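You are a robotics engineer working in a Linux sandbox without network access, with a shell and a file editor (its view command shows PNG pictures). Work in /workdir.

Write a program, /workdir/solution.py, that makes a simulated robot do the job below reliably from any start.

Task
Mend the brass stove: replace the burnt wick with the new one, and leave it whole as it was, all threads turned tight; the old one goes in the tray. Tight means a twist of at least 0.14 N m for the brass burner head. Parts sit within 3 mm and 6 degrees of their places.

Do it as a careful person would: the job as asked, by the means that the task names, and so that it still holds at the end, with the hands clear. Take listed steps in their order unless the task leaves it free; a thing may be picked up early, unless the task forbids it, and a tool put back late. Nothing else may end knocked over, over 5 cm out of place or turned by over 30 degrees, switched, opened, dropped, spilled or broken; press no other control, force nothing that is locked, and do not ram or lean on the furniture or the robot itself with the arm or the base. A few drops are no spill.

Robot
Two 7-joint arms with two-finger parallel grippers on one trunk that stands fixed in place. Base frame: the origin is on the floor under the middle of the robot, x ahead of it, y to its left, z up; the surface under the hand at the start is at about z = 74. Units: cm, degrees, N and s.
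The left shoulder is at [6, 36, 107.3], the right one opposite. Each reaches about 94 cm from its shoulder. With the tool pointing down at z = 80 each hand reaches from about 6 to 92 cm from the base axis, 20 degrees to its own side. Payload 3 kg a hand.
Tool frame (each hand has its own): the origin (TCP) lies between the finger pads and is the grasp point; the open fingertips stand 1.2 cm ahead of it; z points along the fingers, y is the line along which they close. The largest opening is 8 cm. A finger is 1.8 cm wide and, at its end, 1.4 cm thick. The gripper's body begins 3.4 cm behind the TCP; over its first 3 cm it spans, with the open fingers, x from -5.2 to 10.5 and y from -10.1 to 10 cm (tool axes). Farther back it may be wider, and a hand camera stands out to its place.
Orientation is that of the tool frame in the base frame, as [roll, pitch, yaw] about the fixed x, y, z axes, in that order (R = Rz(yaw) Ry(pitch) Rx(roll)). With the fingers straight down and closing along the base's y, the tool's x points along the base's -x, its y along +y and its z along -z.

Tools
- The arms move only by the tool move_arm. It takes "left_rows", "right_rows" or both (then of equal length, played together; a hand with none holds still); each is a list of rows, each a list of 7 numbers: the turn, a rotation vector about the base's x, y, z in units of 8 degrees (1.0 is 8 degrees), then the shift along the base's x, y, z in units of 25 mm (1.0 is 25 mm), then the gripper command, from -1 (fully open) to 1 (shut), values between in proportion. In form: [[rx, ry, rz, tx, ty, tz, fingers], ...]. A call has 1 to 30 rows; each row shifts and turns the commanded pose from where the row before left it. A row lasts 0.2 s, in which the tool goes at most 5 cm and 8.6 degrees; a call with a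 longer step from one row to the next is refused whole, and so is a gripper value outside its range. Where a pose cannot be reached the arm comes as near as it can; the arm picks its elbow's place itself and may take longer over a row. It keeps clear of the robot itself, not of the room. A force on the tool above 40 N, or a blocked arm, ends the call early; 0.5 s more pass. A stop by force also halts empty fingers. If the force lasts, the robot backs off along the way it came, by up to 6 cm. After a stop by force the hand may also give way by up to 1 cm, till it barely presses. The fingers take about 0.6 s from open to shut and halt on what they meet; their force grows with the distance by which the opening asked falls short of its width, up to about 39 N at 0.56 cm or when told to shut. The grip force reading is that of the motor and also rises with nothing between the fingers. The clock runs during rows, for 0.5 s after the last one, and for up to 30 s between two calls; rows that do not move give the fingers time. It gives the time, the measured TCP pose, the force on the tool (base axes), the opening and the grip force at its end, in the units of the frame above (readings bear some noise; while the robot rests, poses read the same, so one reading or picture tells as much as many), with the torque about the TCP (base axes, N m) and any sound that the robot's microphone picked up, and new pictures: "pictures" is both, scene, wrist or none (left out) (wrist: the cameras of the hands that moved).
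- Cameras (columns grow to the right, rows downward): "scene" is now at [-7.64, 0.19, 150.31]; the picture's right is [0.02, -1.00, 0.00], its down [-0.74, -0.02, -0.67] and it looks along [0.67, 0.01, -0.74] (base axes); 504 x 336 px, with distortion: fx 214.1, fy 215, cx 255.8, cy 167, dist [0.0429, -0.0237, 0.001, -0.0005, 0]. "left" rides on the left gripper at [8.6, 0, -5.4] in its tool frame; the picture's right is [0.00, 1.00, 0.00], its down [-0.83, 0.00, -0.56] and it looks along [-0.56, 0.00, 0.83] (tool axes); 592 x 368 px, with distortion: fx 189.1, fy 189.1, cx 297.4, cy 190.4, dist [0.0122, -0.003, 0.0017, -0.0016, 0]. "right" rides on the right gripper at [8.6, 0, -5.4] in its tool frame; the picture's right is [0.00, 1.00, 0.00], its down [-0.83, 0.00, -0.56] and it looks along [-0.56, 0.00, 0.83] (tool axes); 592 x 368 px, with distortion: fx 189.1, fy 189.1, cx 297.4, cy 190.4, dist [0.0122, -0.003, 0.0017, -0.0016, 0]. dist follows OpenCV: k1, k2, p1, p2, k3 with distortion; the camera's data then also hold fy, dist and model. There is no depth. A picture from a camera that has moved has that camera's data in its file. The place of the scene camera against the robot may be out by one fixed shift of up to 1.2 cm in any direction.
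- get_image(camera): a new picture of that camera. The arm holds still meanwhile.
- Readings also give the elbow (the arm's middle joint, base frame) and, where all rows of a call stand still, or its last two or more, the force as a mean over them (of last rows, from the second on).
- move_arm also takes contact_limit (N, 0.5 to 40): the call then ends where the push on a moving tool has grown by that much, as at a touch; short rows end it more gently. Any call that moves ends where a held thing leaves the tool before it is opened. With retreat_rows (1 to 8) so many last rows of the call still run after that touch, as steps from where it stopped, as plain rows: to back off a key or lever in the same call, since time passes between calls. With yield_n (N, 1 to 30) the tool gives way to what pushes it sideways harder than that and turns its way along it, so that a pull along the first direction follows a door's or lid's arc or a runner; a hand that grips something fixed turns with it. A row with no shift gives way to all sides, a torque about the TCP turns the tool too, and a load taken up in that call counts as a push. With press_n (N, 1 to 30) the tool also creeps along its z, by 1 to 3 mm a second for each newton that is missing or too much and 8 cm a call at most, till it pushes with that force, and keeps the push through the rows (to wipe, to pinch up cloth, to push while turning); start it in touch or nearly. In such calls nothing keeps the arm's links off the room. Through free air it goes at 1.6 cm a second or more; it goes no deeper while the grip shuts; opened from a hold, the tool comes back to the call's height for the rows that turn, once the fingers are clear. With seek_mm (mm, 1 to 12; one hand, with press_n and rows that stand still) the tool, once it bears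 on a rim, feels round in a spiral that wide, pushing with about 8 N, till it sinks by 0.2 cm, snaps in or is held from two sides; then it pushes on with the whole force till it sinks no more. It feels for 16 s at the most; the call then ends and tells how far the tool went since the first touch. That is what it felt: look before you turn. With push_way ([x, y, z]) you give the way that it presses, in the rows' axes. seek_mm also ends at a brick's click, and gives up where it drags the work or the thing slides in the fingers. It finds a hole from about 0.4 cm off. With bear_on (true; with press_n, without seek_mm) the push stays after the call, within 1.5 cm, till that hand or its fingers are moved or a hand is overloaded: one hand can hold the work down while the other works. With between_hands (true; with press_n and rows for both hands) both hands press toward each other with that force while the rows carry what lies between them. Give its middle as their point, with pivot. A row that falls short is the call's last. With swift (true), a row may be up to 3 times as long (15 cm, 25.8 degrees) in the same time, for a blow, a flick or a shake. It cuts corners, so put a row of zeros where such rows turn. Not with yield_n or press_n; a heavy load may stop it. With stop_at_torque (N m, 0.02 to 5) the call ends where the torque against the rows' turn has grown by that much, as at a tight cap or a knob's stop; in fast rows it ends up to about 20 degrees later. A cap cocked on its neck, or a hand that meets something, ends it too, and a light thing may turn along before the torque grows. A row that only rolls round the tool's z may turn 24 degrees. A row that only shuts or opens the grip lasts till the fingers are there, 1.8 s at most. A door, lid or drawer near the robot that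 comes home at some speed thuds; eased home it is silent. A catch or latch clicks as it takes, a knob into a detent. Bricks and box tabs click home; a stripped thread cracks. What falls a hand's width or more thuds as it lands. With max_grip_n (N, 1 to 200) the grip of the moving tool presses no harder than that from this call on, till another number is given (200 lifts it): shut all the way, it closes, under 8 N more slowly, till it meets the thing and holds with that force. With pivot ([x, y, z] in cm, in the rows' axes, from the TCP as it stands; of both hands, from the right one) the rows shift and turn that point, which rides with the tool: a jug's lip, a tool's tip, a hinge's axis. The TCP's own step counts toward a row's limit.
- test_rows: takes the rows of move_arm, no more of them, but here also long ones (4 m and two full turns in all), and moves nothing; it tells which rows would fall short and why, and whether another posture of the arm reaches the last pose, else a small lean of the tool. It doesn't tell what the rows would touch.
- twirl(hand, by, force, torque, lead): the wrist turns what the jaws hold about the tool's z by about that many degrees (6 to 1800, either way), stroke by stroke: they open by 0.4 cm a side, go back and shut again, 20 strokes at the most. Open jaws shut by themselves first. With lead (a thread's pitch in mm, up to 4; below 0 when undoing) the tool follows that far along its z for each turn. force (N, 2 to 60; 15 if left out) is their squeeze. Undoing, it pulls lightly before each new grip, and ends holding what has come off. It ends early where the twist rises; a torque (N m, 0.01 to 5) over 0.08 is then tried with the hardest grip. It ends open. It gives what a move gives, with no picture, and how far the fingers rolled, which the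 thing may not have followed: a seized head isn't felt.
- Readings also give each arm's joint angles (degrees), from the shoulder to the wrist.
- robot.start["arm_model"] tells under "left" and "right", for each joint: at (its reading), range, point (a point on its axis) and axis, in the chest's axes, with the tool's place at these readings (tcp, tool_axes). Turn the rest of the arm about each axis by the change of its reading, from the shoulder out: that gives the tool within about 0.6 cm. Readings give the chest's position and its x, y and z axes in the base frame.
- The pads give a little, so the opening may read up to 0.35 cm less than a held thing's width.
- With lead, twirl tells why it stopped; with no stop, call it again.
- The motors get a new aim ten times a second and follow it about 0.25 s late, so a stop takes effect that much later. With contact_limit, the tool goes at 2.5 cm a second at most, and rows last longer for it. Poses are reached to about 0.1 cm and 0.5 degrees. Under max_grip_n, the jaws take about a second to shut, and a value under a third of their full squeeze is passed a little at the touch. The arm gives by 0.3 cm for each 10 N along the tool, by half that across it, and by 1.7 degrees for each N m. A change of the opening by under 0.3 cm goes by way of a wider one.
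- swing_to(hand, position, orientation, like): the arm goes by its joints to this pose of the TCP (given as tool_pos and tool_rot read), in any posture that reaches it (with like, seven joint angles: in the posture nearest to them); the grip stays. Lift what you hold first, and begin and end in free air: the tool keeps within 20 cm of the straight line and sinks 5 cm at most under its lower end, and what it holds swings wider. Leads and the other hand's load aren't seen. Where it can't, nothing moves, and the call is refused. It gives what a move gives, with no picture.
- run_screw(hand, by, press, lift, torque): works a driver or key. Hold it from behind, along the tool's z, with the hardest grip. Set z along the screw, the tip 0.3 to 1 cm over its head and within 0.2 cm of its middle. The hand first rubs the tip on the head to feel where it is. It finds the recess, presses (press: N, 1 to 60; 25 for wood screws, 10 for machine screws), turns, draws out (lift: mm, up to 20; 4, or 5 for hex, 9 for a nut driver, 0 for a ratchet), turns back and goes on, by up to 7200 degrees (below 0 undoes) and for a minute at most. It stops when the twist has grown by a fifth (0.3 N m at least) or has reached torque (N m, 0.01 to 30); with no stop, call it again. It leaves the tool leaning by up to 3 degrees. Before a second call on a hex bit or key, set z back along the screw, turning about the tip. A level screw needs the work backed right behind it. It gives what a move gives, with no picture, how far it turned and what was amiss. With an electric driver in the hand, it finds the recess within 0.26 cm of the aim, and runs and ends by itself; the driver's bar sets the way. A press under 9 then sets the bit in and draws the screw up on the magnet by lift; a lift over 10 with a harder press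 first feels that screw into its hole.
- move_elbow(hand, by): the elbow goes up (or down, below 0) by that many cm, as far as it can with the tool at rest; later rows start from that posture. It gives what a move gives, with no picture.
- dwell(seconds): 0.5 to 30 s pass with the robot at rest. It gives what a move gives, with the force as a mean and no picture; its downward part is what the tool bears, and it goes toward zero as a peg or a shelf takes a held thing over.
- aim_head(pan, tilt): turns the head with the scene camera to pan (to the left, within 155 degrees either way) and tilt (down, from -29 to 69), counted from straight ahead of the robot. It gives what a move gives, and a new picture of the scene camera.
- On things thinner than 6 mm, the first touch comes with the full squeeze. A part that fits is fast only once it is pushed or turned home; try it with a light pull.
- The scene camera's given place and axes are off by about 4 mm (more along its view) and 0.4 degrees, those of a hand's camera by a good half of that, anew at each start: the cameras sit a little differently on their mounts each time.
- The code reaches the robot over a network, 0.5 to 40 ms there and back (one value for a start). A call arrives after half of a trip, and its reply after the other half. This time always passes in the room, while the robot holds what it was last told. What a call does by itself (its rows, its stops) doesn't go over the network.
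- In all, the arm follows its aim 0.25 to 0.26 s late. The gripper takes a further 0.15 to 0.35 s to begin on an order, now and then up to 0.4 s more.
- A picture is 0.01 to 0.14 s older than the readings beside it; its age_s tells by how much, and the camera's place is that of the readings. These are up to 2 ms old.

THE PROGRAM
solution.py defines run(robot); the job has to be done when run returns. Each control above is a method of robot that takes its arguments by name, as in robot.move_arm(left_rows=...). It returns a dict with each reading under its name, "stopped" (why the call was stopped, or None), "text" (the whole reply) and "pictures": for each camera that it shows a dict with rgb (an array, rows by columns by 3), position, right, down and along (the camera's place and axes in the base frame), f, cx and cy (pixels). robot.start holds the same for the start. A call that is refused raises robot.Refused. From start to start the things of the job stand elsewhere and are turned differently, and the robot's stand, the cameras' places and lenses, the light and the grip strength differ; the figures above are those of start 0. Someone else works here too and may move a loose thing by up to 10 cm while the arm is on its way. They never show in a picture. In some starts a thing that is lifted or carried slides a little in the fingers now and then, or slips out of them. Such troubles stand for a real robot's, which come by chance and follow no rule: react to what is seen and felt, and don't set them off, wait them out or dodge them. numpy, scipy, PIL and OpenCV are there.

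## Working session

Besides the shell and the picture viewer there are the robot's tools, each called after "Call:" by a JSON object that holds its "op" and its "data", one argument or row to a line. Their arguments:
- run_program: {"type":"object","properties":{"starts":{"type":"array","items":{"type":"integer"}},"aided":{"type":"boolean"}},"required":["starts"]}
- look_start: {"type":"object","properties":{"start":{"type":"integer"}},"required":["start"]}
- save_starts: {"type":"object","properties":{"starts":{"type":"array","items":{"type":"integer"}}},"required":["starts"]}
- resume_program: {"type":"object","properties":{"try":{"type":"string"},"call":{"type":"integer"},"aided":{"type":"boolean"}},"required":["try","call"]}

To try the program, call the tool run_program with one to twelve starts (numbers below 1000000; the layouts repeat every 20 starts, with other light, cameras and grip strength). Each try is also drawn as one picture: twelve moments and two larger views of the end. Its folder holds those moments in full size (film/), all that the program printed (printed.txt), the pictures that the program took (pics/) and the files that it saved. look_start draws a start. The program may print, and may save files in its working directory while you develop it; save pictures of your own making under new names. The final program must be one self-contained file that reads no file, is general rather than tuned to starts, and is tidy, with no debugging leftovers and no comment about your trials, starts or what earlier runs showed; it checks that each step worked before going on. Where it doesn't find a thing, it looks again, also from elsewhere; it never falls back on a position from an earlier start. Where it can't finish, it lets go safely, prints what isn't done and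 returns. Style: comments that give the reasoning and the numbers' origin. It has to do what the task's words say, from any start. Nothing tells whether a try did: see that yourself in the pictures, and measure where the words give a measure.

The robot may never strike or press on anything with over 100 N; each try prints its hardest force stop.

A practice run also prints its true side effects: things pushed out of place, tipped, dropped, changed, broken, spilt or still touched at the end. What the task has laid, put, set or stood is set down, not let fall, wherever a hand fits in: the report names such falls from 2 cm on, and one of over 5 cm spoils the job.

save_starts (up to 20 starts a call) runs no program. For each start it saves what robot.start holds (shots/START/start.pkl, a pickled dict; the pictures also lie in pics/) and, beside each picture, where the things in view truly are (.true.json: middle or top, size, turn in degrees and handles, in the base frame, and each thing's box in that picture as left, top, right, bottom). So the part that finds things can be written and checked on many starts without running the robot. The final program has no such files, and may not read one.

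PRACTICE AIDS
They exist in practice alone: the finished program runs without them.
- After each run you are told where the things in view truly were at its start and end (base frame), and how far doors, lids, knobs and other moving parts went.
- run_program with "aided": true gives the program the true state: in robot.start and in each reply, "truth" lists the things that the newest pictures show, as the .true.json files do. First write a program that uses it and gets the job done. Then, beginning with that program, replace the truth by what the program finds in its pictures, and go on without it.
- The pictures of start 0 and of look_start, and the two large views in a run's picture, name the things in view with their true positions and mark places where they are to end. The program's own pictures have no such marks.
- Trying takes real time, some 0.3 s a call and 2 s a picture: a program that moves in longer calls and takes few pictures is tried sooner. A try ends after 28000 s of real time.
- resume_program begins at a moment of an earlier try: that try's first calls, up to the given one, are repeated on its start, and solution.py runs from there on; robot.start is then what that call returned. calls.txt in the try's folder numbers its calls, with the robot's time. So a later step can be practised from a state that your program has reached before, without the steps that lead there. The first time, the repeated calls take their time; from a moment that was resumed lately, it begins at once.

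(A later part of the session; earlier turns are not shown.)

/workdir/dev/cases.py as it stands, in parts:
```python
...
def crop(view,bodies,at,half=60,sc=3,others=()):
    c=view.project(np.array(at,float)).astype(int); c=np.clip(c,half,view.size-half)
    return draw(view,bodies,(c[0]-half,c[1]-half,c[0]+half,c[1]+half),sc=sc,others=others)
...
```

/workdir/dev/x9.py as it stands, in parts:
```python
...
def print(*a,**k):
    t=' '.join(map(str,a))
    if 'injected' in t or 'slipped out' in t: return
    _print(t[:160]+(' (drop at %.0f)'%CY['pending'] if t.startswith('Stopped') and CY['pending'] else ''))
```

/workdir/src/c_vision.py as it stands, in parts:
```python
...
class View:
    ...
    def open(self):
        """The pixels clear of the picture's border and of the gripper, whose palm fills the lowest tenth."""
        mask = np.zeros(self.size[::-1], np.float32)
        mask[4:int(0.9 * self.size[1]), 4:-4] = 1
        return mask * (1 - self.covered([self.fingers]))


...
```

Call:
{"op": "run_program", "data": {
  "starts": [5015,5016,5017,5018,5019,5020,5021,5022,5023,5024],
  "aided": false
}}

```text
start 5015: the program ran to its end; ended at 665 s after 301 calls; force stops 0; side effects: none; picture: runs/037_start5015/film.png
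truly, at the start (base frame, cm): new wick middle [46.9, -19.1, 75.8], turned 50.0 degrees; drilled outer cap middle [55.5, -7.0, 87.9], turned -90.0 degrees; three legged pot rest middle [55.6, -7.0, 84.6], turned -90.0 degrees; brass burner head middle [55.5, -7.0, 86.2], turned -90.0 degrees; burnt wick middle [55.5, -7.0, 82.6], turned -90.0 degrees; scrap tray top [47.4, 16.2, 74.4], turned -95.0 degrees; tray middle [47.4, 16.2, 75.3], turned -95.0 degrees; brass stove tank middle [54.7, -7.0, 80.1], turned -90.0 degrees; brass stove project board middle [54.5, -9.0, 75.0], turned -90.0 degrees; red lead middle [73.4, 16.0, 74.3]
truly, at the end (base frame, cm): new wick middle [56.3, -6.3, 82.6], turned 39.0 degrees; drilled outer cap middle [56.3, -6.3, 87.9], turned -90.0 degrees; three legged pot rest middle [56.4, -6.4, 84.6], turned -83.0 degrees; brass burner head middle [56.3, -6.4, 86.2], turned -11.0 degrees; burnt wick middle [47.3, 16.2, 75.0], turned -91.0 degrees; scrap tray top [47.5, 16.2, 74.4], turned -95.0 degrees
The wick is replaced, the head is tight at 0.32 N m, and the old wick is in the tray.

start 5016: the program ran to its end; ended at 787 s after 355 calls; force stops 0; side effects: none; picture: runs/037_start5016/film.png
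truly, at the start (base frame, cm): new wick middle [48.8, -18.9, 75.8], turned 99.0 degrees; drilled outer cap middle [60.5, -2.0, 87.9], turned -90.0 degrees; three legged pot rest middle [60.6, -2.0, 84.6], turned -90.0 degrees; brass burner head middle [60.5, -2.0, 86.2], turned -90.0 degrees; burnt wick middle [60.5, -2.0, 82.6], turned -90.0 degrees; scrap tray top [60.9, 23.3, 74.4], turned -85.0 degrees; tray middle [60.9, 23.3, 75.3], turned -85.0 degrees; grey lead middle [78.4, 35.0, 74.2]; red lead middle [78.4, 21.0, 74.3]; yellow lead middle [78.3, 49.0, 74.3]; brass stove tank middle [59.7, -2.0, 80.1], turned -90.0 degrees; brass stove project board middle [59.5, -4.0, 75.0], turned -90.0 degrees; grey plug middle [90.1, 32.0, 74.5], turned -90.0 degrees; red plug middle [90.2, 24.0, 74.6], turned -90.0 degrees; grey plug middle [90.1, 38.0, 74.5], turned -90.0 degrees; red plug middle [90.2, 18.0, 74.6], turned -90.0 degrees
truly, at the end (base frame, cm): new wick middle [60.8, -0.6, 82.6], turned 102.0 degrees; drilled outer cap middle [60.8, -0.6, 87.9], turned -90.0 degrees; three legged pot rest middle [60.9, -0.7, 84.6], turned -82.0 degrees; brass burner head middle [60.8, -0.7, 86.2], turned -13.0 degrees; burnt wick middle [60.7, 23.4, 75.0], turned -81.0 degrees; scrap tray top [61.0, 23.3, 74.4], turned -85.0 degrees
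Trying to put on the burner head: the burner head is not where it was
The wick is replaced, the head is tight at 0.23 N m, and the old wick is in the tray.

start 5017: the program ran to its end; ended at 674 s after 306 calls; force stops 0; side effects: none; picture: runs/037_start5017/film.png
truly, at the start (base frame, cm): new wick middle [47.2, -33.1, 74.6], turned -1.0 degrees; drilled outer cap middle [55.5, -7.0, 87.9], turned -90.0 degrees; three legged pot rest middle [55.6, -7.0, 84.6], turned -90.0 degrees; brass burner head middle [55.5, -7.0, 86.2], turned -90.0 degrees; burnt wick middle [55.5, -7.0, 82.6], turned -90.0 degrees; scrap tray top [54.8, 19.2, 74.4], turned -102.0 degrees; tray middle [54.8, 19.2, 75.3], turned -102.0 degrees; brass stove tank middle [54.7, -7.0, 80.1], turned -90.0 degrees; brass stove project board middle [54.5, -9.0, 75.0], turned -90.0 degrees; red lead middle [73.4, 16.0, 74.3]; grey lead middle [73.4, 30.0, 74.2]
truly, at the end (base frame, cm): new wick middle [56.0, -6.2, 82.6], turned 4.0 degrees; drilled outer cap middle [56.1, -6.1, 87.9], turned -90.0 degrees; three legged pot rest middle [56.1, -6.2, 84.6], turned -80.0 degrees; brass burner head middle [56.0, -6.2, 86.2], turned -7.0 degrees; burnt wick middle [54.5, 19.1, 75.0], turned -98.0 degrees; scrap tray top [54.8, 19.1, 74.4], turned -102.0 degrees
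The wick is replaced, the head is tight at 0.24 N m, and the old wick is in the tray.

start 5018: the program ran to its end; ended at 676 s after 305 calls; force stops 0; side effects: none; picture: runs/037_start5018/film.png
truly, at the start (base frame, cm): new wick middle [46.3, -29.0, 74.6], turned -49.0 degrees; drilled outer cap middle [55.5, -7.0, 87.9], turned -90.0 degrees; three legged pot rest middle [55.6, -7.0, 84.6], turned -90.0 degrees; brass burner head middle [55.5, -7.0, 86.2], turned -90.0 degrees; burnt wick middle [55.5, -7.0, 82.6], turned -90.0 degrees; scrap tray top [48.0, 21.1, 74.4], turned -94.0 degrees; red lead middle [73.4, 16.0, 74.3]; tray middle [48.0, 21.1, 75.3], turned -94.0 degrees; grey lead middle [73.4, 30.0, 74.2]; brass stove tank middle [54.7, -7.0, 80.1], turned -90.0 degrees; brass stove project board middle [54.5, -9.0, 75.0], turned -90.0 degrees; red plug middle [85.2, 19.0, 74.6], turned -90.0 degrees; red plug middle [85.2, 13.0, 74.6], turned -90.0 degrees; grey plug middle [85.1, 27.0, 74.5], turned -90.0 degrees
truly, at the end (base frame, cm): new wick middle [55.8, -6.4, 82.6], turned -105.0 degrees; drilled outer cap middle [55.9, -6.4, 87.9], turned -90.0 degrees; three legged pot rest middle [55.9, -6.4, 84.6], turned -80.0 degrees; brass burner head middle [55.8, -6.4, 86.2], turned -12.0 degrees; burnt wick middle [48.0, 21.2, 75.0], turned -88.0 degrees; scrap tray top [48.0, 21.1, 74.4], turned -94.0 degrees
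The wick is replaced, the head is tight at 0.32 N m, and the old wick is in the tray.

start 5019: the program ran to its end; ended at 714 s after 318 calls; force stops 0; side effects: none; picture: runs/037_start5019/film.png
truly, at the start (base frame, cm): new wick middle [67.7, -14.0, 75.8], turned -11.0 degrees; drilled outer cap middle [65.5, -2.0, 87.9], turned -90.0 degrees; three legged pot rest middle [65.6, -2.0, 84.6], turned -90.0 degrees; brass burner head middle [65.5, -2.0, 86.2], turned -90.0 degrees; burnt wick middle [65.5, -2.0, 82.6], turned -90.0 degrees; scrap tray top [60.6, 24.2, 74.4], turned -83.0 degrees; brass stove tank middle [64.7, -2.0, 80.1], turned -90.0 degrees; brass stove project board middle [64.5, -4.0, 75.0], turned -90.0 degrees; tray middle [60.6, 24.2, 75.3], turned -83.0 degrees
truly, at the end (base frame, cm): new wick middle [66.1, -1.7, 82.6], turned -83.0 degrees; drilled outer cap middle [66.1, -1.7, 87.9], turned -90.0 degrees; three legged pot rest middle [66.2, -1.7, 84.6], turned -85.0 degrees; brass burner head middle [66.1, -1.7, 86.2], turned -12.0 degrees; burnt wick middle [60.4, 24.2, 75.0], turned -81.0 degrees; scrap tray top [60.7, 24.2, 74.4], turned -83.0 degrees
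The wick is replaced, the head is tight at 0.23 N m, and the old wick is in the tray.

start 5020: the program ran to its end; ended at 765 s after 351 calls; force stops 0; side effects: none; picture: runs/037_start5020/film.png
truly, at the start (base frame, cm): new wick middle [48.9, -31.3, 75.5], turned 170.0 degrees; drilled outer cap middle [60.5, -12.0, 87.9], turned -90.0 degrees; three legged pot rest middle [60.6, -12.0, 84.6], turned -90.0 degrees; brass burner head middle [60.5, -12.0, 86.2], turned -90.0 degrees; burnt wick middle [60.5, -12.0, 82.6], turned -90.0 degrees; scrap tray top [59.0, 16.2, 74.4], turned -61.0 degrees; tray middle [59.0, 16.2, 75.3], turned -61.0 degrees; brass stove tank middle [59.7, -12.0, 80.1], turned -90.0 degrees; brass stove project board middle [59.5, -14.0, 75.0], turned -90.0 degrees
truly, at the end (base frame, cm): new wick middle [60.5, -11.9, 82.6], turned 171.0 degrees; drilled outer cap middle [60.5, -11.9, 87.9], turned -90.0 degrees; three legged pot rest middle [60.7, -11.9, 84.6], turned -88.0 degrees; brass burner head middle [60.6, -11.9, 86.2], turned -15.0 degrees; burnt wick middle [59.0, 16.1, 75.0], turned -60.0 degrees; scrap tray top [59.0, 16.2, 74.4], turned -61.0 degrees
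Trying to put on the inner cap: the inner cap is not where it was
The wick is replaced, the head is tight at 0.34 N m, and the old wick is in the tray.

start 5021: the program ran to its end; ended at 693 s after 322 calls; force stops 0; side effects: none; picture: runs/037_start5021/film.png
truly, at the start (base frame, cm): new wick middle [49.0, -32.3, 75.3], turned -60.0 degrees; drilled outer cap middle [55.5, -12.0, 87.9], turned -90.0 degrees; three legged pot rest middle [55.6, -12.0, 84.6], turned -90.0 degrees; brass burner head middle [55.5, -12.0, 86.2], turned -90.0 degrees; burnt wick middle [55.5, -12.0, 82.6], turned -90.0 degrees; scrap tray top [50.2, 16.6, 74.4], turned -110.0 degrees; red lead middle [73.4, 11.0, 74.3]; grey lead middle [73.4, 25.0, 74.2]; red plug middle [85.2, 14.0, 74.6], turned -90.0 degrees; red plug middle [85.2, 8.0, 74.6], turned -90.0 degrees; tray middle [50.2, 16.6, 75.3], turned -110.0 degrees; grey plug middle [85.1, 22.0, 74.5], turned -90.0 degrees; brass stove tank middle [54.7, -12.0, 80.1], turned -90.0 degrees; brass stove project board middle [54.5, -14.0, 75.0], turned -90.0 degrees; grey plug middle [85.1, 28.0, 74.5], turned -90.0 degrees; yellow lead middle [73.3, 39.0, 74.3]
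truly, at the end (base frame, cm): new wick middle [55.9, -11.8, 82.6], turned 26.0 degrees; drilled outer cap middle [56.0, -11.7, 87.9], turned -90.0 degrees; three legged pot rest middle [56.0, -11.8, 84.6], turned -87.0 degrees; brass burner head middle [56.0, -11.7, 86.2], turned -13.0 degrees; burnt wick middle [50.0, 16.6, 75.0], turned -106.0 degrees; scrap tray top [50.2, 16.7, 74.4], turned -110.0 degrees
The wick is replaced, the head is tight at 0.24 N m, and the old wick is in the tray.

start 5022: the program ran to its end; ended at 929 s after 409 calls; force stops 0; side effects: none; picture: runs/037_start5022/film.png
truly, at the start (base frame, cm): new wick middle [62.3, -18.6, 75.8], turned -56.0 degrees; drilled outer cap middle [65.5, -2.0, 87.9], turned -90.0 degrees; three legged pot rest middle [65.6, -2.0, 84.6], turned -90.0 degrees; brass burner head middle [65.5, -2.0, 86.2], turned -90.0 degrees; burnt wick middle [65.5, -2.0, 82.6], turned -90.0 degrees; scrap tray top [64.7, 21.0, 74.4], turned -100.0 degrees; tray middle [64.7, 21.0, 75.3], turned -100.0 degrees; brass stove tank middle [64.7, -2.0, 80.1], turned -90.0 degrees; red lead middle [83.4, 21.0, 74.3]; brass stove project board middle [64.5, -4.0, 75.0], turned -90.0 degrees; grey lead middle [83.4, 35.0, 74.2]; red plug middle [95.2, 18.0, 74.6], turned -90.0 degrees; red plug middle [95.2, 24.0, 74.6], turned -90.0 degrees
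truly, at the end (base frame, cm): new wick middle [65.9, -2.0, 82.6], turned -35.0 degrees; drilled outer cap middle [65.9, -2.0, 87.9], turned -90.0 degrees; three legged pot rest middle [66.0, -2.0, 84.6], turned -85.0 degrees; brass burner head middle [66.0, -1.9, 86.2], turned -13.0 degrees; burnt wick middle [64.5, 21.0, 75.0], turned -99.0 degrees; scrap tray top [64.7, 21.0, 74.4], turned -100.0 degrees
Trying to take off the inner cap: it slipped out of the fingers
Trying to put on the inner cap: the inner cap is not where it was
Trying to put on the outer cap: it is not seen to sit in its place
The wick is replaced, the head is tight at 0.37 N m, and the old wick is in the tray.

start 5023: the program ran to its end; ended at 713 s after 321 calls; force stops 0; side effects: none; picture: runs/037_start5023/film.png
truly, at the start (base frame, cm): new wick middle [66.4, -18.1, 75.8], turned -151.0 degrees; drilled outer cap middle [65.5, -7.0, 87.9], turned -90.0 degrees; three legged pot rest middle [65.6, -7.0, 84.6], turned -90.0 degrees; brass burner head middle [65.5, -7.0, 86.2], turned -90.0 degrees; burnt wick middle [65.5, -7.0, 82.6], turned -90.0 degrees; scrap tray top [64.1, 20.1, 74.4], turned -107.0 degrees; tray middle [64.1, 20.1, 75.3], turned -107.0 degrees; brass stove tank middle [64.7, -7.0, 80.1], turned -90.0 degrees; brass stove project board middle [64.5, -9.0, 75.0], turned -90.0 degrees
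truly, at the end (base frame, cm): new wick middle [65.7, -7.1, 82.6], turned 107.0 degrees; drilled outer cap middle [65.7, -7.0, 87.9], turned -91.0 degrees; three legged pot rest middle [65.8, -7.0, 84.6], turned -83.0 degrees; brass burner head middle [65.7, -7.0, 86.2], turned -11.0 degrees; burnt wick middle [63.8, 20.2, 75.0], turned -102.0 degrees; scrap tray top [64.1, 20.1, 74.4], turned -107.0 degrees
The wick is replaced, the head is tight at 0.34 N m, and the old wick is in the tray.

start 5024: the program ran to its end; ended at 768 s after 331 calls; force stops 0; side effects: none; picture: runs/037_start5024/film.png
truly, at the start (base frame, cm): new wick middle [47.0, -32.4, 75.2], turned 13.0 degrees; drilled outer cap middle [55.5, -12.0, 87.9], turned -90.0 degrees; three legged pot rest middle [55.6, -12.0, 84.6], turned -90.0 degrees; brass burner head middle [55.5, -12.0, 86.2], turned -90.0 degrees; burnt wick middle [55.5, -12.0, 82.6], turned -90.0 degrees; scrap tray top [51.3, 14.4, 74.4], turned -66.0 degrees; tray middle [51.3, 14.4, 75.3], turned -66.0 degrees; red lead middle [73.4, 11.0, 74.3]; grey lead middle [73.4, 25.0, 74.2]; brass stove tank middle [54.7, -12.0, 80.1], turned -90.0 degrees; red plug middle [85.2, 14.0, 74.6], turned -90.0 degrees; red plug middle [85.2, 8.0, 74.6], turned -90.0 degrees; grey plug middle [85.1, 22.0, 74.5], turned -90.0 degrees; brass stove project board middle [54.5, -14.0, 75.0], turned -90.0 degrees; yellow lead middle [73.3, 39.0, 74.3]; grey plug middle [85.1, 28.0, 74.5], turned -90.0 degrees
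truly, at the end (base frame, cm): new wick middle [56.2, -11.9, 82.6], turned 110.0 degrees; drilled outer cap middle [56.2, -11.7, 87.9], turned -90.0 degrees; three legged pot rest middle [56.3, -11.8, 84.6], turned -82.0 degrees; brass burner head middle [56.2, -11.8, 86.2], turned -10.0 degrees; burnt wick middle [51.1, 14.4, 75.0], turned -63.0 degrees; scrap tray top [51.3, 14.4, 74.4], turned -66.0 degrees
Trying to put on the burner head: the burner head is not where it was
The wick is replaced, the head is tight at 0.22 N m, and the old wick is in the tray.
```

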